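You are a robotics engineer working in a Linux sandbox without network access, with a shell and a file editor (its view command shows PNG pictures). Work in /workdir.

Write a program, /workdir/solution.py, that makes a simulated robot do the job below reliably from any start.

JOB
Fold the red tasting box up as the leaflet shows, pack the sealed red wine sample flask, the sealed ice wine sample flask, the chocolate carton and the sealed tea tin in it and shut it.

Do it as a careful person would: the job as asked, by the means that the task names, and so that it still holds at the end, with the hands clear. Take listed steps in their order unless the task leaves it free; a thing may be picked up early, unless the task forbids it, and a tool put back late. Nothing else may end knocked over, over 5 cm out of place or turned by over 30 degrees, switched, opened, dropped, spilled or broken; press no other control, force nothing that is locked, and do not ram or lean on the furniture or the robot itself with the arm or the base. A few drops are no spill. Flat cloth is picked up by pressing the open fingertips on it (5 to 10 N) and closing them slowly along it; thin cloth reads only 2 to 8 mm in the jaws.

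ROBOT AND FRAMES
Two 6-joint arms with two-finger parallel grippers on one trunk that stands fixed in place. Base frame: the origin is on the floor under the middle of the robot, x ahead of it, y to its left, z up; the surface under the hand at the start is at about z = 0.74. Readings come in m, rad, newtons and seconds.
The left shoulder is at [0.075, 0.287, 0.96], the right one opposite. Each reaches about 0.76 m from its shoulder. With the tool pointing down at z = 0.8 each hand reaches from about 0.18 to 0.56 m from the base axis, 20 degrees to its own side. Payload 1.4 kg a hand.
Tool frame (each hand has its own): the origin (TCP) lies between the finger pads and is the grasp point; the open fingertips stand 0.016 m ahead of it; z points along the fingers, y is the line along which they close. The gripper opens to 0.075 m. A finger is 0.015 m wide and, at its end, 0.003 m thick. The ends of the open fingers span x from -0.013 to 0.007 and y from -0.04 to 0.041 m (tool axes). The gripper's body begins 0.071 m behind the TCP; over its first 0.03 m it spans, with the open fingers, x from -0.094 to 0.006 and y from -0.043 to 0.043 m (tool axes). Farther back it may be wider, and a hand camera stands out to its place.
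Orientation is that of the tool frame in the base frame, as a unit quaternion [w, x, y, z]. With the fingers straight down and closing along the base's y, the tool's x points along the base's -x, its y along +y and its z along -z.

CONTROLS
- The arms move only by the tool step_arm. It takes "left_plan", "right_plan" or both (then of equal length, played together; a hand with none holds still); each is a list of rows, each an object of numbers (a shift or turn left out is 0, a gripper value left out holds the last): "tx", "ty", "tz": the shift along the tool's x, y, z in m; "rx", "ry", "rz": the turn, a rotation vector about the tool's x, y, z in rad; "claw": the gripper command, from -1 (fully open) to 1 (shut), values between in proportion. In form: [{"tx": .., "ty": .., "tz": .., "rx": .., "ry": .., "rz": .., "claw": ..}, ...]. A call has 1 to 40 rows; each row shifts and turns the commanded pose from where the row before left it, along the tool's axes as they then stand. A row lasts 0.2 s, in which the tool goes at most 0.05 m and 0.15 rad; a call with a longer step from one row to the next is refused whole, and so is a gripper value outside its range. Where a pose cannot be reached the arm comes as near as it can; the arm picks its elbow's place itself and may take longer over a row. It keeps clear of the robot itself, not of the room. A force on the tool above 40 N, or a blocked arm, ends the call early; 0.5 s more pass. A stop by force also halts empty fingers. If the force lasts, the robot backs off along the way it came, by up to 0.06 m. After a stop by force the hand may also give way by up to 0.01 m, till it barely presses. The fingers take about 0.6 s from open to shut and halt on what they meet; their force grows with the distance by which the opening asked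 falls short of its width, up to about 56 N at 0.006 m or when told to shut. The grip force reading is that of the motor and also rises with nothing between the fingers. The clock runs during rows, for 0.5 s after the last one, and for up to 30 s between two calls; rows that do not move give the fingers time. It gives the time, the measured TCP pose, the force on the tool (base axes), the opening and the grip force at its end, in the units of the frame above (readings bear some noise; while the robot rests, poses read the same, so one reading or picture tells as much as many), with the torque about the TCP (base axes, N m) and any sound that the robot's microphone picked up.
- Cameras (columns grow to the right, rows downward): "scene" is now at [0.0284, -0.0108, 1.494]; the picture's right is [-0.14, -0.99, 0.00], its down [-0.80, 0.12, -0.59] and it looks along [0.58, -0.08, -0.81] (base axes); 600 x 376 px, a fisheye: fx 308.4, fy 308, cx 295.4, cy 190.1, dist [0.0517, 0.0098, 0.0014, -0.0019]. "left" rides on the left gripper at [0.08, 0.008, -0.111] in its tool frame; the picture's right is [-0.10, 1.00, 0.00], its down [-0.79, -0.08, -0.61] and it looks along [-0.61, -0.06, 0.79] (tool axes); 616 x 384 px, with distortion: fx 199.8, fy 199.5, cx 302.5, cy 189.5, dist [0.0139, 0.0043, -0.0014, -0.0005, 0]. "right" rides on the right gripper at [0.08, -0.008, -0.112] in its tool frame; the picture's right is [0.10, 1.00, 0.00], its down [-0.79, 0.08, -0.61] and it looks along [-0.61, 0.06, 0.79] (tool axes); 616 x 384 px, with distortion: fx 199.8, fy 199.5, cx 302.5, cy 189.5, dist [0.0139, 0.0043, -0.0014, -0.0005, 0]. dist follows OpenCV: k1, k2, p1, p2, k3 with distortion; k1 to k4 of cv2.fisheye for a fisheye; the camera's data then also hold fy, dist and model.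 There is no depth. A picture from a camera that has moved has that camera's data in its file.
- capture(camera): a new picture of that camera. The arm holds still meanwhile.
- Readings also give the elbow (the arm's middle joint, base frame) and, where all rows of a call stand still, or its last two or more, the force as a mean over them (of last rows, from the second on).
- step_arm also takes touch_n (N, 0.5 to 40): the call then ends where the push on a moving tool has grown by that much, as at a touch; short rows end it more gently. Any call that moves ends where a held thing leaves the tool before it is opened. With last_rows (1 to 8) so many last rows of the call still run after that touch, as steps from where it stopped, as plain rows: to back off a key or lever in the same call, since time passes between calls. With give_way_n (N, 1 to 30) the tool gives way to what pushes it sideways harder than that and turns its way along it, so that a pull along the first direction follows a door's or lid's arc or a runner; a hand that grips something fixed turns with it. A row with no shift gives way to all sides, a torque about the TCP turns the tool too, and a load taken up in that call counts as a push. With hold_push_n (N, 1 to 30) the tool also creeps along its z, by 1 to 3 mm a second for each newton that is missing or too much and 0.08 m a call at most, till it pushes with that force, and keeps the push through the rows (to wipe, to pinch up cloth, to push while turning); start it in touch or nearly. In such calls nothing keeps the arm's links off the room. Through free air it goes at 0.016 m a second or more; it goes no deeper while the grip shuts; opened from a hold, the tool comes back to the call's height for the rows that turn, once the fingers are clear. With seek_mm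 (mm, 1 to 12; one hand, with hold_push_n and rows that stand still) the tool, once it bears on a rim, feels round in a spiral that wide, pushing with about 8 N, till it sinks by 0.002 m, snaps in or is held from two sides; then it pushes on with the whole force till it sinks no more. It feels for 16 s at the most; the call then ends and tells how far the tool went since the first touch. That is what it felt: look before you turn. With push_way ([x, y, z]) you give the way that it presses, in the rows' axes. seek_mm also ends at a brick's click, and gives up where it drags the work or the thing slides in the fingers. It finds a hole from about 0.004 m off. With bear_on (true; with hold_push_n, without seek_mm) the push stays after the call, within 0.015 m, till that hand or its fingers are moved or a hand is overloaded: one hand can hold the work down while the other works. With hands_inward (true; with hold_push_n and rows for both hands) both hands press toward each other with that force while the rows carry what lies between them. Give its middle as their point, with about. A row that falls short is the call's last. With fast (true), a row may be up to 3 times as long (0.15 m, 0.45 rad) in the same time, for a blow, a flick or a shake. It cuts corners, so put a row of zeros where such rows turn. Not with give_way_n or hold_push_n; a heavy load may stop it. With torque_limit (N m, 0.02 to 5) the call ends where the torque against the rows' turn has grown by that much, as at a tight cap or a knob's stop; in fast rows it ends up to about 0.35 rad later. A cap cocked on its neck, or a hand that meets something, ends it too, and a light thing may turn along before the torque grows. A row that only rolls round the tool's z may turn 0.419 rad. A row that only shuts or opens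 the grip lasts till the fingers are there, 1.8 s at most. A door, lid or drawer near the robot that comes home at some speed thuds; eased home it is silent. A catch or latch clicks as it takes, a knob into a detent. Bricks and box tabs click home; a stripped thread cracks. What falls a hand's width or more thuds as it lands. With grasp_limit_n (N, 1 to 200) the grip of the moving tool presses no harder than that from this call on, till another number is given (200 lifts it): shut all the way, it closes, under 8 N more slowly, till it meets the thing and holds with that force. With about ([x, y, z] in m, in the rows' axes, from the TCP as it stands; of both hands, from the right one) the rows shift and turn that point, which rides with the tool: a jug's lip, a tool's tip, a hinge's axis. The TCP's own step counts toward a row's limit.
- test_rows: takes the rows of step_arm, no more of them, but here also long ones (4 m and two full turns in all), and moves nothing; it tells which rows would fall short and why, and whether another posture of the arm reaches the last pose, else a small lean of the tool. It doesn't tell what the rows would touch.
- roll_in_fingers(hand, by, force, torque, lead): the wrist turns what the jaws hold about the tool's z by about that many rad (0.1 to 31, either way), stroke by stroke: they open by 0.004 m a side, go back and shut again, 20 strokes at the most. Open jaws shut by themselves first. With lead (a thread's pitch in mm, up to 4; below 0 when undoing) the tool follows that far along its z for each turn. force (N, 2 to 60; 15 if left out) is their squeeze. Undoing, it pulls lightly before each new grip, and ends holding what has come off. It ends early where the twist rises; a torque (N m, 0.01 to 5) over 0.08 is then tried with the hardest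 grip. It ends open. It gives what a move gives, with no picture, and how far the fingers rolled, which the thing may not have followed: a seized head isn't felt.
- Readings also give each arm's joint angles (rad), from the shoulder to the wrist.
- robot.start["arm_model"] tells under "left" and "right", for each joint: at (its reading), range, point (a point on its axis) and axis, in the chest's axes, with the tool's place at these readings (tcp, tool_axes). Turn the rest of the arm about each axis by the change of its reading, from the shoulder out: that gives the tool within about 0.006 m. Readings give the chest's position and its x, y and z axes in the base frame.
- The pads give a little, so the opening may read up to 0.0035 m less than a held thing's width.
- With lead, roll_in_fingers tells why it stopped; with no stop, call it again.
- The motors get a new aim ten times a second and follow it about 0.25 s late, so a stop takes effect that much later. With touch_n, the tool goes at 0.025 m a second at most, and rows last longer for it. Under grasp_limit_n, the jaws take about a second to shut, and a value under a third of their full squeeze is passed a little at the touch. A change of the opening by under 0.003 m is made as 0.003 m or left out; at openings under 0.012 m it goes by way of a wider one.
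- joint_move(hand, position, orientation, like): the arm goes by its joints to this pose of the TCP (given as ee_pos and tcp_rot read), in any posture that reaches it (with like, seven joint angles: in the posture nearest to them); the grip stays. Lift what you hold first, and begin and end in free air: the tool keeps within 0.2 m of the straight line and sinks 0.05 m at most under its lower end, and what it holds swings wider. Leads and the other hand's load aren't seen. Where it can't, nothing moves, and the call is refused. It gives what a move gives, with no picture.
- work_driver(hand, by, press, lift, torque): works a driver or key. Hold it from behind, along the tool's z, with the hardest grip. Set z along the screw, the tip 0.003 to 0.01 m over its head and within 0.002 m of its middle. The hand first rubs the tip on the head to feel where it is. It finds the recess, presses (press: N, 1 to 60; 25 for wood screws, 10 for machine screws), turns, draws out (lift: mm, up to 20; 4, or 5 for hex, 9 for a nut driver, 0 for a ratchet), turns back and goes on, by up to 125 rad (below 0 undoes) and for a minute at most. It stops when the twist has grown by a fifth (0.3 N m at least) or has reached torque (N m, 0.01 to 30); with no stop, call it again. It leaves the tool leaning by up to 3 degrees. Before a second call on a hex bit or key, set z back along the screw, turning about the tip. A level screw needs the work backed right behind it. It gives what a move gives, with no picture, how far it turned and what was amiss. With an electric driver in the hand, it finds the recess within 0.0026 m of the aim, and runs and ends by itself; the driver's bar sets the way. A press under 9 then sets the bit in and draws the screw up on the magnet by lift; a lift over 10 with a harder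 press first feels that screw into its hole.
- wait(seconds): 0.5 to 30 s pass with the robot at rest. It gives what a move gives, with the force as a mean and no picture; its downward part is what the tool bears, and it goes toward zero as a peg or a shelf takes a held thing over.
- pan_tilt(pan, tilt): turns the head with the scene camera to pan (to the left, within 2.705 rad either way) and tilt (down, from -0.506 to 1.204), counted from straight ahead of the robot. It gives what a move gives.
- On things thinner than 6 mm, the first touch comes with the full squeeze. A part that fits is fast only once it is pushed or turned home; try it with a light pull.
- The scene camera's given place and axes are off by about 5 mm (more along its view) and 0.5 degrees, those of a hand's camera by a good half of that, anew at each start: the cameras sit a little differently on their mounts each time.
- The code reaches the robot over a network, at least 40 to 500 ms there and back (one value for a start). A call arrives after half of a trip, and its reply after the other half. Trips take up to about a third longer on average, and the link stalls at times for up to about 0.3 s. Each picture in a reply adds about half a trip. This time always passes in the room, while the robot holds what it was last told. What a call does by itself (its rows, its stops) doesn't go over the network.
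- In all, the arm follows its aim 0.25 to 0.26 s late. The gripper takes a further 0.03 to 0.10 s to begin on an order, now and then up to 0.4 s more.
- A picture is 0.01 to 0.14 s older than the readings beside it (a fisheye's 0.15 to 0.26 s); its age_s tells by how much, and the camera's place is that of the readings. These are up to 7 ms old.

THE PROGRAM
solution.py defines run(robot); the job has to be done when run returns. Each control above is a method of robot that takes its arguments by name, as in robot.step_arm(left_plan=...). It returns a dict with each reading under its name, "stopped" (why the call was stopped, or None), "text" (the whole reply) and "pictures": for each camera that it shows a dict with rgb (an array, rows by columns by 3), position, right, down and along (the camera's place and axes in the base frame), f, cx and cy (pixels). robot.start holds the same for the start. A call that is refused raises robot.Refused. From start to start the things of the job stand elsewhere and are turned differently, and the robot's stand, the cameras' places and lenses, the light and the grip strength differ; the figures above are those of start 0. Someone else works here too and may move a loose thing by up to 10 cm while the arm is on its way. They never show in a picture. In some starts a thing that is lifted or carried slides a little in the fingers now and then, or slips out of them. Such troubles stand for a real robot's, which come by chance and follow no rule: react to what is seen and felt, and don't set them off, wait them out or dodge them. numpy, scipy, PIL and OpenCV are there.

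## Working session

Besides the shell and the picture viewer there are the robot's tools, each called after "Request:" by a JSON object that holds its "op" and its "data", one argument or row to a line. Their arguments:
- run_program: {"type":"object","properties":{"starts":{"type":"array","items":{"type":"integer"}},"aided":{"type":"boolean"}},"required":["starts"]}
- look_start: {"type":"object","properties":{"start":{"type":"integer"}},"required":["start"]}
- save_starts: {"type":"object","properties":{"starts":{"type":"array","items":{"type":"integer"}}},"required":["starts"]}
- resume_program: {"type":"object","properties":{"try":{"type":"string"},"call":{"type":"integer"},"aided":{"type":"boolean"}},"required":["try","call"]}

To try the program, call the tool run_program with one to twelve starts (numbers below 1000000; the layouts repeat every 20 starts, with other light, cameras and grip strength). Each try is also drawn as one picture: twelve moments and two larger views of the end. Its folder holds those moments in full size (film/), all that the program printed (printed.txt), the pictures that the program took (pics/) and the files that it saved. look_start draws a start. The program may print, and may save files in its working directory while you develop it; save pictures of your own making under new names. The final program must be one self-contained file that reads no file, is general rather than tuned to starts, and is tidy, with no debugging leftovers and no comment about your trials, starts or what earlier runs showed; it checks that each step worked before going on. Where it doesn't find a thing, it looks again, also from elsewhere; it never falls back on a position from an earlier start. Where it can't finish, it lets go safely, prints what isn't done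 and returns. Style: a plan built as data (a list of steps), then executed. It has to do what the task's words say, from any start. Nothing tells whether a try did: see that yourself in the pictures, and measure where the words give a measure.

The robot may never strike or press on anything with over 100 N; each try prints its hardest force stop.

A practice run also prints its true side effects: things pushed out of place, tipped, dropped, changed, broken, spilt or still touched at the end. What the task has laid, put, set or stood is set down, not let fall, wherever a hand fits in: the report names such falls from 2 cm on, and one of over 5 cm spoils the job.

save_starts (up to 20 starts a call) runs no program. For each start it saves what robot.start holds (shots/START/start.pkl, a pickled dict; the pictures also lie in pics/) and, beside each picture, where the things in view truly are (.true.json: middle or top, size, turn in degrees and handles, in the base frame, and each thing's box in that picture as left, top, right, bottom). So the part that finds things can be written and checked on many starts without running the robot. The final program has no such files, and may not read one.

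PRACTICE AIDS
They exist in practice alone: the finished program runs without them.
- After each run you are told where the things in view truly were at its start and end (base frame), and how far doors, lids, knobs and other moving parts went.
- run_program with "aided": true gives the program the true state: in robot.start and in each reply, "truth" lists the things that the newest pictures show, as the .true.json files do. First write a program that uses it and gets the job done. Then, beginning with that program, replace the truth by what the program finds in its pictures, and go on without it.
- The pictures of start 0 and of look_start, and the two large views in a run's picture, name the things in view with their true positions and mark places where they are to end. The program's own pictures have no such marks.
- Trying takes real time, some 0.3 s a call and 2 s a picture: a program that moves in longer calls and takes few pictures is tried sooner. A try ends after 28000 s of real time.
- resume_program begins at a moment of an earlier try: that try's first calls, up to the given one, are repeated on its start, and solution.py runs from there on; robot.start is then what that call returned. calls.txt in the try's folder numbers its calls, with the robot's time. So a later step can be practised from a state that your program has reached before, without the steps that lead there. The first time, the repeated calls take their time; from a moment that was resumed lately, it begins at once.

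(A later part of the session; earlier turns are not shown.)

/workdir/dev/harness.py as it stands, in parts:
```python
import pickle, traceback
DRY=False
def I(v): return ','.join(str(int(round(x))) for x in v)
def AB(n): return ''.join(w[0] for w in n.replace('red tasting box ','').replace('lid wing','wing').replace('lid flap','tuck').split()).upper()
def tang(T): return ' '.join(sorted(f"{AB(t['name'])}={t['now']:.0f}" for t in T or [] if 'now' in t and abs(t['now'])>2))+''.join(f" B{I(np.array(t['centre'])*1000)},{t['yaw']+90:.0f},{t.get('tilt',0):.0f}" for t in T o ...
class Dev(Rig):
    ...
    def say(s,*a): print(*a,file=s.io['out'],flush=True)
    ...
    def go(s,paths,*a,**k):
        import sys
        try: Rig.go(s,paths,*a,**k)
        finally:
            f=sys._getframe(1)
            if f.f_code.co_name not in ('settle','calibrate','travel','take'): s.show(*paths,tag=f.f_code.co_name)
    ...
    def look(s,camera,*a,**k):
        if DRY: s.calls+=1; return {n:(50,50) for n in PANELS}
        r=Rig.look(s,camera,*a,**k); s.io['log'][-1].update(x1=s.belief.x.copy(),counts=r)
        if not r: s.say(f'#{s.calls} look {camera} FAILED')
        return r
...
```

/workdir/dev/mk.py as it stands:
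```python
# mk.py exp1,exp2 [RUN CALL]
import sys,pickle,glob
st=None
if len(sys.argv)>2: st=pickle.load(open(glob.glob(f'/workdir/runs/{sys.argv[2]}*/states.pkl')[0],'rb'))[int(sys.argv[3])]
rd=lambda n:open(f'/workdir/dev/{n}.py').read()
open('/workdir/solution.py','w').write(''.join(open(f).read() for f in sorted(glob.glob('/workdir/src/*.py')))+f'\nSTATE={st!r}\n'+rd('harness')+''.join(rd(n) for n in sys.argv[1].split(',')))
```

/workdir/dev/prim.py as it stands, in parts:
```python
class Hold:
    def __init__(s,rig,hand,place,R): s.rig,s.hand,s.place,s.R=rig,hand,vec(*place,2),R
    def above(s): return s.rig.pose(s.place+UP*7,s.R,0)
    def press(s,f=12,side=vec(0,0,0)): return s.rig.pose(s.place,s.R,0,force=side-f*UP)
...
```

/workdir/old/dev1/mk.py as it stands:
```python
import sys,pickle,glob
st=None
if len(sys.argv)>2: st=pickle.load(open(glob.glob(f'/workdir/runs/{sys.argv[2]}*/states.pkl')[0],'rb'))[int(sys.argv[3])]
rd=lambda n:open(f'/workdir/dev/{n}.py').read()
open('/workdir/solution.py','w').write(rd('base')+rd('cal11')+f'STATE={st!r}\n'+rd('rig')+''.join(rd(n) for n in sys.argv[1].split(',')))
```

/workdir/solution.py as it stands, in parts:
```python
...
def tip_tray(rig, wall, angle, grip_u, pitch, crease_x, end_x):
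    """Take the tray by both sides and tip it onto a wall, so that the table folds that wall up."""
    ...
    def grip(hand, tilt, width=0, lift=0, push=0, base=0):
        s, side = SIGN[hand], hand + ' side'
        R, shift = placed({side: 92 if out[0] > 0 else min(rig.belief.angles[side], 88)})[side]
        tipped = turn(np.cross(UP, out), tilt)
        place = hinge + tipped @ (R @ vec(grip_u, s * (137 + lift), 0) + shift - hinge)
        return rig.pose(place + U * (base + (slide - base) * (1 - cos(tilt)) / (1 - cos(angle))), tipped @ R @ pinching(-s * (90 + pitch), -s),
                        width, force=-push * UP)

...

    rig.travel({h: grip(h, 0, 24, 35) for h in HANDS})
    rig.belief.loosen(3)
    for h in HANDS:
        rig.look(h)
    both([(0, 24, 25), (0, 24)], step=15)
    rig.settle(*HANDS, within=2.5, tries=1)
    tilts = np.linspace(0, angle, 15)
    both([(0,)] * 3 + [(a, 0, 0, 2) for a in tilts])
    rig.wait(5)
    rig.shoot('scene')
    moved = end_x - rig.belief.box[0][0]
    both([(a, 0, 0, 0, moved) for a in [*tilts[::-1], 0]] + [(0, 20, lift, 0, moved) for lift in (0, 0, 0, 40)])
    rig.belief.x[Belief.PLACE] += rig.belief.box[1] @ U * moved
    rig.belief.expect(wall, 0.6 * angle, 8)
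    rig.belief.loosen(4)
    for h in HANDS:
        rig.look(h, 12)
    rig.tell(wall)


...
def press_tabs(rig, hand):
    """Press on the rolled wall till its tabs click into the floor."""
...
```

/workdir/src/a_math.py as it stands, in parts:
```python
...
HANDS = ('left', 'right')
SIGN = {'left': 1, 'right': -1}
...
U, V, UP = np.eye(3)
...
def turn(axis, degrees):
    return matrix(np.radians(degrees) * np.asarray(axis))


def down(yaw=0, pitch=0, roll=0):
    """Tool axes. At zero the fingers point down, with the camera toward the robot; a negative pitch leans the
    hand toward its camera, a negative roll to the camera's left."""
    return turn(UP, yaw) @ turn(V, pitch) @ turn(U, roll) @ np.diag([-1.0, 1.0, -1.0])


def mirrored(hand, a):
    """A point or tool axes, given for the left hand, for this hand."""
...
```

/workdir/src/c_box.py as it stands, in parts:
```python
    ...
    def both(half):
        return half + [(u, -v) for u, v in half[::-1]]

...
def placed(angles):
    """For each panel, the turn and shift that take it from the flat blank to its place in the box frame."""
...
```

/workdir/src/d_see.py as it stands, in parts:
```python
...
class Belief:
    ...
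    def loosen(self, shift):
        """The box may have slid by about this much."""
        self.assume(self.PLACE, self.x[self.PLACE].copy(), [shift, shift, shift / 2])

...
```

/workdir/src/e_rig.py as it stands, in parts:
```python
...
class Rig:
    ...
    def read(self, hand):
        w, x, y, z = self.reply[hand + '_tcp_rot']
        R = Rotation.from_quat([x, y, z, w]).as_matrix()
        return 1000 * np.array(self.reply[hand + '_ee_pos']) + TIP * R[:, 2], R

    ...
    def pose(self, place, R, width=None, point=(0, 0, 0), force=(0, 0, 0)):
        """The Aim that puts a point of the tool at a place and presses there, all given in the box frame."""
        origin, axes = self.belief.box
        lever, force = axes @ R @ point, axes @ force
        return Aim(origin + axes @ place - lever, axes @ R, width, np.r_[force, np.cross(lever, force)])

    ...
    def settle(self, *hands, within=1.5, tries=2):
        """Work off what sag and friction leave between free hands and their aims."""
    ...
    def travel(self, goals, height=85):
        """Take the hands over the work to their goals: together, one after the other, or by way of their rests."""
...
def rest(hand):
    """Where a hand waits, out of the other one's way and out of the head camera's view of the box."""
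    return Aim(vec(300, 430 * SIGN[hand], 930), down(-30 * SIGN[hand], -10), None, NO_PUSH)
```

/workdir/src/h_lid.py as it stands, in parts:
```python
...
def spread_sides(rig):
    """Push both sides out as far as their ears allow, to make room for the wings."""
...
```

```bash
cd /workdir
python3 - <<'EOF'
s=open('src/g_fold.py').read()
s=s.replace("both([(0,)] * 3 + [(a, 0, 0, 2) for a in tilts])","both([(0, LIGHT_PINCH)] * 3)\n    both([(a, LIGHT_PINCH, 0, 2) for a in tilts])\n    rig.say([rig.reply[h + '_finger_force'] for h in HANDS])")
s=s.replace("both([(a, 0, 0, 0, moved) for a in","both([(a, LIGHT_PINCH, 0, 0, moved) for a in")
s=s.replace("placed({side: 92 if out[0] > 0 else","placed({side: 90 if out[0] > 0 else")
s=s.replace("class Hold:","LIGHT_PINCH = 0.7\n\n\nclass Hold:")
open('src/g_fold.py','w').write(s)
s=open('dev/harness.py').read()
s=s.replace("""={t['now']:.0f}" for t""","""={t['now']:.{DIG}f}" for t""").replace("DRY=False","DRY=False; DIG=0")
open('dev/harness.py','w').write(s)
EOF
cat > dev/e8.py <<'EOF'
DIG=1
def main(g):
    tip_tray(g,'back wall',85,25,-46,250,345)
    def P(v,z,push=0): return {h:[g.pose((-20,v*s,z),mirrored(h,down(0,-10,-25)),0,force=-push*s*V)] for h,s in SIGN.items()}
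    g.travel({h:p[0] for h,p in P(122,62).items()}); g.settle(*HANDS); g.go(P(122,42),step=10)
    for f in (1,2,4,7,11):
        g.go(P(109,42,f),step=6); g.go(P(116,42),step=6)
EOF
python3 dev/mk.py e8 020 142; python3 dev/dry.py 8; grep -n '!!' runs/02[012]*/out.txt | cut -c1-200
```

```text
8 [38.8, 0.1] sim s 35
runs/020_start8/out.txt:7:#138 !! [('heard', 'click, click')]
```

Request:
{"op": "resume_program", "data": {
  "try": "020_start8",
  "call": 143,
  "aided": true
}}

```text
start 8: the program ran to its end; ended at 321 s after 26 calls; force stops 0; side effects: none; picture: runs/030_start8/film.png
truly, at the start (base frame, m): red tasting box middle [0.406, 0.012, 0.741], turned -95.0 degrees; sealed red wine sample flask middle [0.348, 0.291, 0.75], turned -89.0 degrees; red tasting box inside top [0.408, 0.012, 0.742], turned -95.0 degrees; sealed ice wine sample flask middle [0.5, 0.269, 0.75], turned -99.0 degrees; chocolate carton middle [0.305, -0.2, 0.75], turned 175.0 degrees; sealed tea tin middle [0.508, -0.208, 0.751], turned 47.0 degrees; red tasting box left front ear middle [0.327, 0.152, 0.741], turned to -0.0 degrees (shut 90.0, open 0.0); red tasting box right front ear middle [0.303, -0.11, 0.741], turned to -0.0 degrees (shut 90.0, open 0.0); red tasting box wall top middle [0.288, 0.023, 0.741], turned to -0.0 degrees (shut 90.0, open 0.0); red tasting box front wall middle [0.316, 0.021, 0.741], turned to -0.0 degrees (shut 90.0, open 0.0); red tasting box left side middle [0.419, 0.144, 0.741], turned to 0.0 degrees (shut 90.0, open 0.0); red tasting box inner wall middle [0.26, 0.026, 0.741], turned to -0.0 degrees (shut 90.0, open 0.0); red tasting box right side middle [0.394, -0.119, 0.741], turned to 0.0 degrees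 (shut 90.0, open 0.0); red tasting box left back ear middle [0.508, 0.135, 0.741], turned to 0.0 degrees (shut 90.0, open 0.0); red tasting box back wall middle [0.497, 0.004, 0.741], turned to -0.0 degrees (shut 90.0, open 0.0); red tasting box right back ear middle [0.484, -0.127, 0.741], turned to 0.0 degrees (shut 90.0, open 0.0)
truly, at the end (base frame, m): red tasting box middle [0.349, 0.029, 0.741], turned -95.0 degrees; sealed red wine sample flask middle [0.348, 0.291, 0.75], turned -89.0 degrees; red tasting box inside top [0.351, 0.029, 0.742], turned -95.0 degrees; sealed ice wine sample flask middle [0.5, 0.269, 0.75], turned -99.0 degrees; chocolate carton middle [0.305, -0.2, 0.75], turned 175.0 degrees; sealed tea tin middle [0.508, -0.208, 0.751], turned 47.0 degrees; red tasting box left side middle [0.359, 0.134, 0.767], turned to 91.5 degrees (shut 90.0, open 0.0); red tasting box right side middle [0.34, -0.076, 0.767], turned to 91.5 degrees (shut 90.0, open 0.0); red tasting box left back ear middle [0.419, 0.101, 0.766], turned to 88.5 degrees (shut 90.0, open 0.0); red tasting box right back ear middle [0.405, -0.053, 0.766], turned to 88.5 degrees (shut 90.0, open 0.0); red tasting box wall top middle [0.287, 0.035, 0.794], turned to 77.5 degrees (shut 90.0, open 0.0); red tasting box inner wall middle [0.29, 0.035, 0.768], turned to 101.6 degrees (shut 90.0, open 0.0); red tasting box front wall middle [0.285, 0.035, 0.767], turned to 89.6 degrees (shut 90.0, open 0.0); red tasting box back wall middle [0.435, 0.022, 0.756], turned to 33.9 degrees (shut 90.0, open 0.0); red tasting box left lid wing middle [0.521, 0.137, 0.806], turned to 0.1 degrees (shut 90.0, open 0.0); red tasting box right lid wing middle [0.5, -0.106, 0.806], turned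 to 0.6 degrees (shut 90.0, open 0.0)
truly, parts that move: red tasting box left front ear turns from 90 (shut) to 0 (open) degrees: -0 at the start, -0 to -0 on the way, -0 at the end; red tasting box right front ear turns from 90 (shut) to 0 (open) degrees: -0 at the start, -0 to -0 on the way, -0 at the end; red tasting box wall top turns from 90 (shut) to 0 (open) degrees: -0 at the start, -0 to 88.3 on the way, 77.5 at the end; red tasting box front wall turns from 90 (shut) to 0 (open) degrees: -0 at the start, -0 to 89.6 on the way, 89.6 at the end; red tasting box left side turns from 90 (shut) to 0 (open) degrees: 0 at the start, 0 to 91.5 on the way, 91.5 at the end; red tasting box inner wall turns from 90 (shut) to 0 (open) degrees: -0 at the start, -0 to 101.6 on the way, 101.6 at the end; red tasting box right side turns from 90 (shut) to 0 (open) degrees: 0 at the start, 0 to 91.5 on the way, 91.5 at the end; red tasting box left back ear turns from 90 (shut) to 0 (open) degrees: 0 at the start, 0 to 89.3 on the way, 88.5 at the end
```

```bash
cd /workdir; d=$(ls -d runs/* | tail -1); echo $d; sed -E 's/ ([LR]BE|[LR]W)=[0-9.]+//g' $d/out.txt
```

```text
runs/030_start8
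#146 both l 26,107,33 e 1,1,1 F 0,0,2 w24 r 22,-106,31 e -3,0,-1 F 0,0,1 w23 | FW=89.5 LS=89.1 RS=89.1 WT=88.3 B392,22,741,-5,0
#148 both l 27,107,33 e 2,1,1 F 0,0,0 w1 r 23,-106,31 e -2,0,-1 F 0,0,0 w1 | FW=89.5 LS=89.8 RS=89.6 WT=88.3 B392,24,741,-5,0
#149 both l -109,105,42 e 3,-1,-1 F -5,2,3 w1 r -109,-104,42 e 3,2,0 F 0,0,3 w1 | BW=84.4 FW=89.6 LS=89.1 RS=89.1 WT=77.5 B252,36,805,-5,84
[57.6, 57.7]
#152 both l -20,106,69 e 1,0,-3 F 1,0,1 w20 r -22,-106,68 e -1,0,-3 F 0,-2,-1 w20 | BW=33.9 FW=89.6 LS=89.9 RS=89.8 WT=77.5 B349,28,741,-5,0
#154 [back wall] t=302 est BW=33 FW=90 IW=90 LFE=90 LS=89 RFE=90 RS=91 WT=90 B348,28,-5 | true BW=33.9 FW=89.6 IW=101.6 LS=89.9 RS=89.8 WT=77.5 B349,28,741,-5,0
#158 main l -19,123,42 e 1,1,0 F -1,0,1 w0 r -20,-122,43 e 0,0,1 F -2,0,2 w0 | BW=33.9 FW=89.6 IW=101.6 LS=89.9 RS=89.8 WT=77.5 B349,28,741,-5,0
#159 main l -21,107,42 e -1,-2,0 F -3,1,1 w0 r -22,-106,43 e -2,3,1 F -2,-1,0 w0 | BW=33.9 FW=89.6 IW=101.6 LS=89.9 RS=89.8 WT=77.5 B350,30,741,-5,0
#160 main l -20,113,41 e 0,-3,-1 F 1,-1,0 w0 r -21,-115,40 e -1,1,-2 F 0,0,0 w0 | BW=33.9 FW=89.6 IW=101.6 LS=89.9 RS=89.8 WT=77.5 B350,30,741,-5,0
#161 main l -20,106,42 e 0,-3,0 F 1,3,-1 w0 r -20,-105,43 e 0,4,1 F -2,-3,0 w0 | BW=33.9 FW=89.6 IW=101.6 LS=90.1 RS=91.5 WT=77.5 B350,29,741,-5,0
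#162 main l -19,113,41 e 1,-3,-1 F 0,0,-1 w0 r -21,-114,41 e -1,2,-1 F 1,2,1 w0 | BW=33.9 FW=89.6 IW=101.6 LS=90.1 RS=91.5 WT=77.5 B350,29,741,-5,0
#163 main l -21,105,43 e -1,-4,1 F 1,5,-1 w0 r -21,-104,45 e -1,5,3 F -1,-3,0 w0 | BW=33.9 FW=89.6 IW=101.6 LS=91.5 RS=91.5 WT=77.5 B349,29,741,-5,0
#164 main l -21,113,41 e -1,-3,-1 F -3,0,1 w0 r -22,-115,42 e -2,1,0 F -1,0,1 w0 | BW=33.9 FW=89.6 IW=101.6 LS=91.5 RS=91.5 WT=77.5 B349,29,741,-5,0
#165 main l -21,104,44 e -1,-5,2 F 2,7,2 w0 r -20,-104,46 e 0,5,4 F -1,-7,-1 w0 | BW=33.9 FW=89.6 IW=101.6 LS=91.5 RS=91.5 WT=77.5 B350,29,741,-5,0
#166 main l -18,114,42 e 2,-2,0 F -2,0,1 w0 r -21,-114,42 e -1,2,0 F 0,0,0 w0 | BW=33.9 FW=89.6 IW=101.6 LS=91.5 RS=91.5 WT=77.5 B350,29,741,-5,0
#167 main l -20,103,45 e 0,-6,3 F 1,13,3 w0 r -20,-102,48 e 0,7,6 F -1,-11,1 w0 | BW=33.9 FW=89.6 IW=101.6 LS=91.5 RS=91.5 WT=77.5 B349,29,741,-5,0
#168 main l -20,113,42 e 0,-3,0 F 0,-1,0 w0 r -24,-114,41 e -4,2,-1 F -2,0,0 w0 | BW=33.9 FW=89.6 IW=101.6 LS=91.5 RS=91.5 WT=77.5 B349,29,741,-5,0
```

```bash
cd /workdir; python3 - <<'EOF'
s=open('src/g_fold.py').read()
s=s.replace("both([(0, LIGHT_PINCH)] * 3)\n    both([(a, LIGHT_PINCH, 0, 2) for a in tilts])","both([(0,)] * 3, grasp_limit_n=8)\n    for part in np.array_split(tilts, 5): both([(a, 0, 0, 2) for a in part])")
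s=s.replace("LIGHT_PINCH = 0.7\n\n\n","").replace("LIGHT_PINCH","0")
open('src/g_fold.py','w').write(s)
EOF
sed -i 's/for f in (1,2,4,7,11)/for f in (2,4,8)/' dev/e8.py; cat >> dev/e8.py <<'EOF'
    spread_sides(g)
EOF
python3 dev/mk.py e8 020 142; python3 dev/dry.py 8
```

```text
8 [38.8, 0.1] sim s 39
```

Request:
{"op": "resume_program", "data": {
  "try": "020_start8",
  "call": 143,
  "aided": true
}}

```text
start 8: the program ran to its end; ended at 324 s after 27 calls; force stops 0; side effects: none; picture: runs/031_start8/film.png
truly, at the start (base frame, m): red tasting box middle [0.406, 0.012, 0.741], turned -95.0 degrees; sealed red wine sample flask middle [0.348, 0.291, 0.75], turned -89.0 degrees; red tasting box inside top [0.408, 0.012, 0.742], turned -95.0 degrees; sealed ice wine sample flask middle [0.5, 0.269, 0.75], turned -99.0 degrees; chocolate carton middle [0.305, -0.2, 0.75], turned 175.0 degrees; sealed tea tin middle [0.508, -0.208, 0.751], turned 47.0 degrees; red tasting box left front ear middle [0.327, 0.152, 0.741], turned to -0.0 degrees (shut 90.0, open 0.0); red tasting box right front ear middle [0.303, -0.11, 0.741], turned to -0.0 degrees (shut 90.0, open 0.0); red tasting box wall top middle [0.288, 0.023, 0.741], turned to -0.0 degrees (shut 90.0, open 0.0); red tasting box front wall middle [0.316, 0.021, 0.741], turned to -0.0 degrees (shut 90.0, open 0.0); red tasting box left side middle [0.419, 0.144, 0.741], turned to 0.0 degrees (shut 90.0, open 0.0); red tasting box inner wall middle [0.26, 0.026, 0.741], turned to -0.0 degrees (shut 90.0, open 0.0); red tasting box right side middle [0.394, -0.119, 0.741], turned to 0.0 degrees (shut 90.0, open 0.0); red tasting box left back ear middle [0.508, 0.135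, 0.741], turned to 0.0 degrees (shut 90.0, open 0.0); red tasting box back wall middle [0.497, 0.004, 0.741], turned to -0.0 degrees (shut 90.0, open 0.0); red tasting box right back ear middle [0.484, -0.127, 0.741], turned to 0.0 degrees (shut 90.0, open 0.0)
truly, at the end (base frame, m): red tasting box middle [0.35, 0.026, 0.741], turned -95.0 degrees; sealed red wine sample flask middle [0.348, 0.291, 0.75], turned -89.0 degrees; red tasting box inside top [0.351, 0.026, 0.742], turned -95.0 degrees; sealed ice wine sample flask middle [0.5, 0.269, 0.75], turned -99.0 degrees; chocolate carton middle [0.305, -0.2, 0.75], turned 175.0 degrees; sealed tea tin middle [0.508, -0.208, 0.751], turned 47.0 degrees; red tasting box right side middle [0.341, -0.081, 0.767], turned to 88.8 degrees (shut 90.0, open 0.0); red tasting box left side middle [0.358, 0.132, 0.767], turned to 88.8 degrees (shut 90.0, open 0.0); red tasting box right back ear middle [0.407, -0.058, 0.767], turned to 85.9 degrees (shut 90.0, open 0.0); red tasting box left back ear middle [0.421, 0.099, 0.767], turned to 84.3 degrees (shut 90.0, open 0.0); red tasting box wall top middle [0.287, 0.031, 0.793], turned to 80.9 degrees (shut 90.0, open 0.0); red tasting box inner wall middle [0.29, 0.031, 0.768], turned to 98.3 degrees (shut 90.0, open 0.0); red tasting box front wall middle [0.285, 0.031, 0.767], turned to 89.5 degrees (shut 90.0, open 0.0); red tasting box back wall middle [0.436, 0.019, 0.754], turned to 31.1 degrees (shut 90.0, open 0.0); red tasting box left lid wing middle [0.524, 0.134, 0.801], turned to 0.1 degrees (shut 90.0, open 0.0); red tasting box right lid wing middle [0.504, -0.109, 0.801], turned to 0.6 degrees (shut 90.0, open 0.0)
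truly, parts that move: red tasting box left front ear turns from 90 (shut) to 0 (open) degrees: -0 at the start, -0 to -0 on the way, -0 at the end; red tasting box right front ear turns from 90 (shut) to 0 (open) degrees: -0 at the start, -0 to -0 on the way, -0 at the end; red tasting box wall top turns from 90 (shut) to 0 (open) degrees: -0 at the start, -0 to 88.3 on the way, 80.9 at the end; red tasting box front wall turns from 90 (shut) to 0 (open) degrees: -0 at the start, -0 to 89.6 on the way, 89.5 at the end; red tasting box left side turns from 90 (shut) to 0 (open) degrees: 0 at the start, 0 to 91.5 on the way, 88.8 at the end; red tasting box inner wall turns from 90 (shut) to 0 (open) degrees: -0 at the start, -0 to 98.3 on the way, 98.3 at the end; red tasting box right side turns from 90 (shut) to 0 (open) degrees: 0 at the start, 0 to 91.5 on the way, 88.8 at the end; red tasting box left back ear turns from 90 (shut) to 0 (open) degrees: 0 at the start, 0 to 88.8 on the way, 84.3 at the end
```

```bash
cd /workdir; d=$(ls -d runs/* | tail -1); echo $d; sed -E 's/ ([LR]BE|[LR]W|FW|IW)=[0-9.]+//g; s/ e [-0-9,]+//g' $d/out.txt
```

```text
runs/031_start8
#146 both l 27,107,33 F 0,0,1 w24 r 22,-106,30 F -1,0,1 w23 | LS=89.1 RS=89.1 WT=88.3 B392,22,741,-5,0
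#148 both l 27,106,32 F 0,-1,1 w1 r 23,-106,30 F 0,0,0 w2 | LS=89.4 RS=89.5 WT=88.3 B392,23,741,-5,0
#149 both l 32,106,38 F -3,1,1 w1 r 28,-106,37 F -1,-1,3 w2 | BW=11.1 LS=89.8 RS=89.9 WT=88.3 B392,24,753,-5,11
#150 both l 31,105,50 F -4,2,3 w1 r 27,-105,50 F 0,-2,2 w2 | BW=20.1 L=6.3 LS=88.8 RS=89.9 WT=88.3 B387,23,775,-5,26
#151 both l 0,104,49 F -2,1,0 w2 r -3,-106,49 F -3,-1,0 w2 | BW=39.2 LS=88.7 RS=89.7 WT=80.9 B357,26,782,-5,39
#152 both l -47,106,50 F -3,3,4 w1 r -50,-103,50 F -1,0,2 w2 | BW=58.1 LS=89.1 RS=89.7 WT=80.9 B307,31,796,-5,58
#153 both l -107,106,46 F -3,2,4 w1 r -109,-102,45 F 5,1,2 w2 | BW=78.1 LS=88.8 RS=89.6 WT=80.9 B251,37,804,-6,78
[25.8, 9.5]
#156 both l -20,107,69 F 1,-1,-3 w20 r -20,-108,69 F 0,-1,-2 w20 | BW=31.3 LS=89.3 RS=90.0 WT=80.9 B350,27,741,-5,0
#158 [back wall] t=306 est BW=31 LFE=90 LS=90 RFE=90 RS=91 WT=90 B349,27,-5 | true BW=31.3 LS=89.3 RS=90.0 WT=80.9 B350,27,741,-5,0
#161 main l -21,121,43 F 1,0,0 w0 r -19,-123,43 F 0,0,2 w0 | BW=31.3 LS=89.3 RS=90.0 WT=80.9 B350,27,741,-5,0
#162 main l -22,105,43 F 0,2,-1 w0 r -19,-107,45 F 1,-2,2 w0 | BW=31.2 LS=90.3 RS=90.3 WT=80.9 B351,27,741,-5,0
#163 main l -21,113,41 F 0,0,0 w0 r -21,-116,41 F 1,0,0 w0 | BW=31.2 LS=90.3 RS=90.3 WT=80.9 B351,27,741,-5,0
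#164 main l -23,104,44 F 2,2,-1 w0 r -19,-105,45 F -1,-5,0 w0 | BW=31.1 LS=91.5 RS=91.5 WT=80.9 B351,27,741,-5,0
#165 main l -21,113,41 F 1,0,0 w0 r -20,-115,40 F 3,2,-1 w0 | BW=31.1 LS=91.5 RS=91.5 WT=80.9 B351,27,741,-5,0
#166 main l -22,103,44 F 1,7,1 w0 r -19,-104,45 F -2,-10,2 w0 | BW=31.1 LS=91.5 RS=91.5 WT=80.9 B351,27,741,-5,0
#167 main l -22,112,41 F 1,0,-1 w0 r -22,-115,39 F 1,1,-1 w0 | BW=31.1 LS=91.5 RS=91.5 WT=80.9 B351,27,741,-5,0
#169 spread_sides l -22,95,66 F -1,0,0 w0 r -21,-96,64 F 0,0,-2 w0 | BW=31.1 LS=88.8 RS=88.8 WT=80.9 B350,26,741,-5,0
```

```bash
cd /workdir; cat > dev/e8.py <<'EOF'
DIG=1
def main(g):
    tip_tray(g,'back wall',85,25,-46,250,345)
    press_tabs(g,'left')
EOF
python3 dev/mk.py e8 018 132; python3 dev/dry.py 8
```

```text
8 [0.0, 0.1] sim s 35
```

Request:
{"op": "resume_program", "data": {
  "try": "018_start8",
  "call": 133,
  "aided": true
}}

```text
start 8: the program ran to its end; ended at 305 s after 23 calls; force stops 0; side effects: none; picture: runs/032_start8/film.png
truly, at the start (base frame, m): red tasting box middle [0.406, 0.012, 0.741], turned -95.0 degrees; sealed red wine sample flask middle [0.348, 0.291, 0.75], turned -89.0 degrees; red tasting box inside top [0.408, 0.012, 0.742], turned -95.0 degrees; sealed ice wine sample flask middle [0.5, 0.269, 0.75], turned -99.0 degrees; chocolate carton middle [0.305, -0.2, 0.75], turned 175.0 degrees; sealed tea tin middle [0.508, -0.208, 0.751], turned 47.0 degrees; red tasting box left front ear middle [0.327, 0.152, 0.741], turned to -0.0 degrees (shut 90.0, open 0.0); red tasting box right front ear middle [0.303, -0.11, 0.741], turned to -0.0 degrees (shut 90.0, open 0.0); red tasting box wall top middle [0.288, 0.023, 0.741], turned to -0.0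 degrees (shut 90.0, open 0.0); red tasting box front wall middle [0.316, 0.021, 0.741], turned to -0.0 degrees (shut 90.0, open 0.0); red tasting box left side middle [0.419, 0.144, 0.741], turned to 0.0 degrees (shut 90.0, open 0.0); red tasting box inner wall middle [0.26, 0.026, 0.741], turned to -0.0 degrees (shut 90.0, open 0.0); red tasting box right side middle [0.394, -0.119, 0.741], turned to 0.0 degrees (shut 90.0, open 0.0); red tasting box left back ear middle [0.508, 0.135, 0.741], turned to 0.0 degrees (shut 90.0, open 0.0); red tasting box back wall middle [0.497, 0.004, 0.741], turned to -0.0 degrees (shut 90.0, open 0.0); red tasting box right back ear middle [0.484, -0.127, 0.741], turned to 0.0 degrees (shut 90.0, open 0.0)
truly, at the end (base frame, m): red tasting box middle [0.35, 0.029, 0.741], turned -95.0 degrees; sealed red wine sample flask middle [0.348, 0.291, 0.75], turned -89.0 degrees; red tasting box inside top [0.352, 0.029, 0.742], turned -95.0 degrees; sealed ice wine sample flask middle [0.5, 0.269, 0.75], turned -99.0 degrees; chocolate carton middle [0.305, -0.2, 0.75], turned 175.0 degrees; sealed tea tin middle [0.508, -0.208, 0.751], turned 47.0 degrees; red tasting box wall top middle [0.288, 0.034, 0.793], turned to 88.5 degrees (shut 90.0, open 0.0); red tasting box inner wall middle [0.291, 0.034, 0.768], turned to 90.7 degrees (shut 90.0, open 0.0); red tasting box front wall middle [0.286, 0.034, 0.767], turned to 89.5 degrees (shut 90.0, open 0.0); red tasting box left side middle [0.36, 0.135, 0.767], turned to 89.3 degrees (shut 90.0, open 0.0); red tasting box left back ear middle [0.422, 0.101, 0.767], turned to 85.3 degrees (shut 90.0, open 0.0); red tasting box right side middle [0.341, -0.077, 0.767], turned to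 89.6 degrees (shut 90.0, open 0.0); red tasting box back wall middle [0.437, 0.021, 0.755], turned to 32.0 degrees (shut 90.0, open 0.0); red tasting box right back ear middle [0.407, -0.055, 0.767], turned to 85.8 degrees (shut 90.0, open 0.0); red tasting box lid middle [0.511, 0.014, 0.8], turned to -0.7 degrees (shut 90.0, open 0.0); red tasting box left lid wing middle [0.524, 0.136, 0.802], turned to 0.1 degrees (shut 90.0, open 0.0)
truly, parts that move: red tasting box left front ear turns from 90 (shut) to 0 (open) degrees: -0 at the start, -4.3 to 148.2 on the way, 89.7 at the end; red tasting box right front ear turns from 90 (shut) to 0 (open) degrees: -0 at the start, -4.7 to 147.5 on the way, 89.8 at the end; red tasting box wall top turns from 90 (shut) to 0 (open) degrees: -0 at the start, -0 to 100.6 on the way, 88.5 at the end; red tasting box front wall turns from 90 (shut) to 0 (open) degrees: -0 at the start, -0 to 89.9 on the way, 89.5 at the end; red tasting box left side turns from 90 (shut) to 0 (open) degrees: 0 at the start, 0 to 139.7 on the way, 89.3 at the end; red tasting box inner wall turns from 90 (shut) to 0 (open) degrees: -0 at the start, -0 to 102.8 on the way, 90.7 at the end; red tasting box right side turns from 90 (shut) to 0 (open) degrees: 0 at the start, 0 to 140 on the way, 89.6 at the end; red tasting box left back ear turns from 90 (shut) to 0 (open) degrees: 0 at the start, -4.3 to 137.4 on the way, 85.3 at the end
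```

```bash
cd /workdir; d=$(ls -d runs/* | tail -1); echo $d; sed -E 's/ ([LR]BE|[LR]W)=[0-9.]+//g; s/ e [-0-9,]+//g' $d/out.txt
```

```text
runs/032_start8
#136 both l 21,104,32 F 0,0,2 w23 r 22,-105,31 F -1,-1,2 w23 | FW=89.6 IW=99.8 LFE=89.6 LS=88.8 RFE=89.6 RS=91.0 WT=79.3 B392,22,741,-5,0
#138 both l 22,106,30 F -1,0,0 w2 r 23,-106,30 F 0,0,0 w1 | FW=89.5 IW=98.9 LFE=89.6 LS=89.9 RFE=89.6 RS=89.6 WT=80.2 B392,24,741,-5,0
#139 both l 27,106,36 F 0,0,0 w2 r 28,-106,36 F -1,-1,1 w1 | BW=10.8 FW=89.5 IW=98.6 LFE=89.6 LS=89.9 RFE=89.6 RS=89.8 WT=80.5 B393,23,753,-5,11
#140 both l 25,105,48 F 0,0,0 w2 r 26,-105,48 F -3,-2,2 w1 | BW=22.4 FW=89.5 IW=98.5 LFE=89.8 LS=88.5 RFE=89.6 RS=90.1 WT=80.6 B387,24,774,-5,27
#141 both l -6,107,49 F -3,0,2 w2 r -2,-105,50 F 2,1,4 w1 | BW=39.7 FW=89.5 IW=99.5 LFE=89.6 LS=89.7 RFE=89.6 RS=89.8 WT=79.6 B356,27,782,-5,40
#142 both l -50,106,52 F 1,0,7 w2 r -45,-103,50 F -3,-2,6 w1 | BW=58.0 IW=99.1 LFE=89.6 LS=89.8 RFE=89.6 RS=89.6 WT=80.0 B310,31,796,-5,58
#143 both l -112,107,49 F 2,-1,4 w2 r -108,-103,45 F 1,0,4 w1 | BW=78.9 IW=98.9 LFE=89.6 LS=88.8 RFE=89.6 RS=88.8 B251,36,804,-5,79
[9.2, 24.4]
#146 both l -23,109,66 F -1,1,-1 w20 r -24,-106,68 F 0,-1,-2 w20 | BW=32.0 FW=89.5 IW=98.4 LS=89.4 RS=89.7 WT=80.7 B351,29,741,-5,0
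#148 [back wall] t=293 est BW=31 FW=90 IW=90 LFE=90 LS=91 RFE=90 RS=91 WT=90 B350,29,-5 | true BW=32.0 FW=89.5 IW=98.4 LS=89.4 RS=89.7 WT=80.7 B351,29,741,-5,0
#151 press_tabs l -60,23,60 F 0,0,0 w0 | BW=32.0 FW=89.5 IW=98.4 LS=89.4 RS=89.7 WT=80.7 B351,29,741,-5,0
#154 !! [('heard', 'click, click')]
#154 press_tabs l -61,19,53 F -2,2,15 w0 | BW=32.0 FW=89.5 IW=90.7 LS=89.3 RS=89.6 WT=88.5 B351,29,741,-5,0
#155 press_tabs l -65,21,81 F 0,0,0 w0 | BW=32.0 FW=89.5 IW=90.7 LS=89.3 RS=89.6 WT=88.5 B350,29,741,-5,0
```

```bash
cd /workdir
cat > dev/e8.py <<'EOF'
DIG=1
def main(g):
    P=lambda z,f=0:g.pose((-62,20,z),turn(V,8)@down(-35),0,force=-f*UP)
    g.travel({'left':P(64),'right':rest('right')}); g.belief.loosen(2); g.look('left'); g.go({'left':[P(60)]}); g.settle('left')
    for f in (4,7,9,11,13,15,17,20,24,28,0): g.go({'left':[P(53,f)]})
    g.go({'left':[P(85)]})
EOF
python3 dev/mk.py e8 031 169; python3 dev/dry.py 8
```

```text
8  sim s 18
```

Request:
{"op": "resume_program", "data": {
  "try": "031_start8",
  "call": 170,
  "aided": true
}}

```text
start 8: the program ran to its end; ended at 344 s after 17 calls; force stops 0; side effects: none; picture: runs/033_start8/film.png
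truly, at the start (base frame, m): red tasting box middle [0.406, 0.012, 0.741], turned -95.0 degrees; sealed red wine sample flask middle [0.348, 0.291, 0.75], turned -89.0 degrees; red tasting box inside top [0.408, 0.012, 0.742], turned -95.0 degrees; sealed ice wine sample flask middle [0.5, 0.269, 0.75], turned -99.0 degrees; chocolate carton middle [0.305, -0.2, 0.75], turned 175.0 degrees; sealed tea tin middle [0.508, -0.208, 0.751], turned 47.0 degrees; red tasting box left front ear middle [0.327, 0.152, 0.741], turned to -0.0 degrees (shut 90.0, open 0.0); red tasting box right front ear middle [0.303, -0.11, 0.741], turned to -0.0 degrees (shut 90.0, open 0.0); red tasting box wall top middle [0.288, 0.023, 0.741], turned to -0.0 degrees (shut 90.0, open 0.0); red tasting box front wall middle [0.316, 0.021, 0.741], turned to -0.0 degrees (shut 90.0, open 0.0); red tasting box left side middle [0.419, 0.144, 0.741], turned to 0.0 degrees (shut 90.0, open 0.0); red tasting box inner wall middle [0.26, 0.026, 0.741], turned to -0.0 degrees (shut 90.0, open 0.0); red tasting box right side middle [0.394, -0.119, 0.741], turned to 0.0 degrees (shut 90.0, open 0.0); red tasting box left back ear middle [0.508, 0.135, 0.741], turned to 0.0 degrees (shut 90.0, open 0.0); red tasting box back wall middle [0.497, 0.004, 0.741], turned to -0.0 degrees (shut 90.0, open 0.0); red tasting box right back ear middle [0.484, -0.127, 0.741], turned to 0.0 degrees (shut 90.0, open 0.0)
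truly, at the end (base frame, m): red tasting box middle [0.347, 0.027, 0.741], turned -95.0 degrees; sealed red wine sample flask middle [0.348, 0.291, 0.75], turned -89.0 degrees; red tasting box inside top [0.348, 0.027, 0.742], turned -95.0 degrees; sealed ice wine sample flask middle [0.5, 0.269, 0.75], turned -99.0 degrees; chocolate carton middle [0.305, -0.2, 0.75], turned 175.0 degrees; sealed tea tin middle [0.508, -0.208, 0.751], turned 47.0 degrees; red tasting box wall top middle [0.284, 0.033, 0.793], turned to 94.7 degrees (shut 90.0, open 0.0); red tasting box front wall middle [0.282, 0.033, 0.767], turned to 89.5 degrees (shut 90.0, open 0.0); red tasting box inner wall middle [0.287, 0.032, 0.767], turned to 84.4 degrees (shut 90.0, open 0.0); red tasting box left side middle [0.357, 0.132, 0.767], turned to 89.6 degrees (shut 90.0, open 0.0); red tasting box left back ear middle [0.418, 0.099, 0.767], turned to 85.7 degrees (shut 90.0, open 0.0); red tasting box right side middle [0.337, -0.079, 0.767], turned to 89.6 degrees (shut 90.0, open 0.0); red tasting box back wall middle [0.433, 0.019, 0.755], turned to 31.7 degrees (shut 90.0, open 0.0); red tasting box right back ear middle [0.403, -0.057, 0.767], turned to 85.8 degrees (shut 90.0, open 0.0); red tasting box lid middle [0.507, 0.012, 0.8], turned to -0.6 degrees (shut 90.0, open 0.0); red tasting box left lid wing middle [0.521, 0.133, 0.802], turned to 0.8 degrees (shut 90.0, open 0.0)
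truly, parts that move: red tasting box left front ear turns from 90 (shut) to 0 (open) degrees: -0 at the start, -0 to -0 on the way, -0 at the end; red tasting box right front ear turns from 90 (shut) to 0 (open) degrees: -0 at the start, -0 to -0 on the way, -0 at the end; red tasting box wall top turns from 90 (shut) to 0 (open) degrees: -0 at the start, -0 to 94.7 on the way, 94.7 at the end; red tasting box front wall turns from 90 (shut) to 0 (open) degrees: -0 at the start, -0 to 89.5 on the way, 89.5 at the end; red tasting box left side turns from 90 (shut) to 0 (open) degrees: 0 at the start, 0 to 91.5 on the way, 89.6 at the end; red tasting box inner wall turns from 90 (shut) to 0 (open) degrees: -0 at the start, -0 to 98.3 on the way, 84.4 at the end; red tasting box right side turns from 90 (shut) to 0 (open) degrees: 0 at the start, 0 to 91.5 on the way, 89.6 at the end; red tasting box left back ear turns from 90 (shut) to 0 (open) degrees: 0 at the start, 0 to 88.8 on the way, 85.7 at the end
```

```bash
cd /workdir; d=$(ls -d runs/* | tail -1); echo $d; sed -E 's/ ([LR]BE|[LR]W|BW)=[0-9.]+//g; s/ e [-0-9,]+//g' $d/out.txt
```

```text
runs/033_start8
#172 main l -61,21,60 F -2,3,1 w0 | FW=89.5 IW=98.3 LS=88.7 RS=88.8 WT=80.9 B347,27,741,-5,0
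#175 main l -59,18,55 F 0,1,5 w0 | FW=89.5 IW=98.3 LS=88.8 RS=88.8 WT=80.9 B347,27,741,-5,0
#176 main l -59,18,54 F 1,-2,9 w0 | FW=89.5 IW=98.3 LS=88.8 RS=88.8 WT=80.9 B347,27,741,-5,0
#177 main l -59,19,54 F 0,0,10 w0 | FW=89.5 IW=98.3 LS=88.8 RS=88.8 WT=80.9 B347,27,741,-5,0
#178 main l -59,19,54 F 0,1,12 w0 | FW=89.5 IW=98.2 LS=88.8 RS=88.8 WT=81.0 B347,27,741,-5,0
#179 main l -59,19,54 F 1,-1,14 w0 | FW=89.5 IW=97.6 LS=88.8 RS=88.9 WT=81.5 B347,27,741,-5,0
#180 main l -59,18,53 F 1,-1,16 w0 | FW=89.5 IW=96.1 LS=88.9 RS=88.9 WT=83.0 B347,27,741,-5,0
#181 main l -59,18,53 F 1,-1,17 w0 | FW=89.5 IW=94.0 LS=89.0 RS=89.0 WT=85.2 B347,27,741,-5,0
#182 main l -59,18,53 F 2,-1,22 w0 | FW=89.5 IW=89.5 LS=89.1 RS=89.2 WT=89.7 B347,27,741,-5,0
#183 main l -59,18,52 F 0,0,24 w0 | FW=89.5 IW=87.7 LS=89.3 RS=89.3 WT=91.5 B347,27,741,-5,0
#184 main l -60,20,51 F 2,-1,27 w0 | FW=89.5 IW=85.4 LS=89.5 RS=89.5 WT=93.8 B347,27,741,-5,0
#185 main l -61,18,55 F 2,-2,1 w0 | FW=89.5 IW=84.4 LS=89.6 RS=89.6 WT=94.7 B347,27,741,-5,0
#186 main l -65,22,81 F 1,-1,0 w0 | FW=89.5 IW=84.4 LS=89.6 RS=89.6 WT=94.7 B347,27,741,-5,0
```

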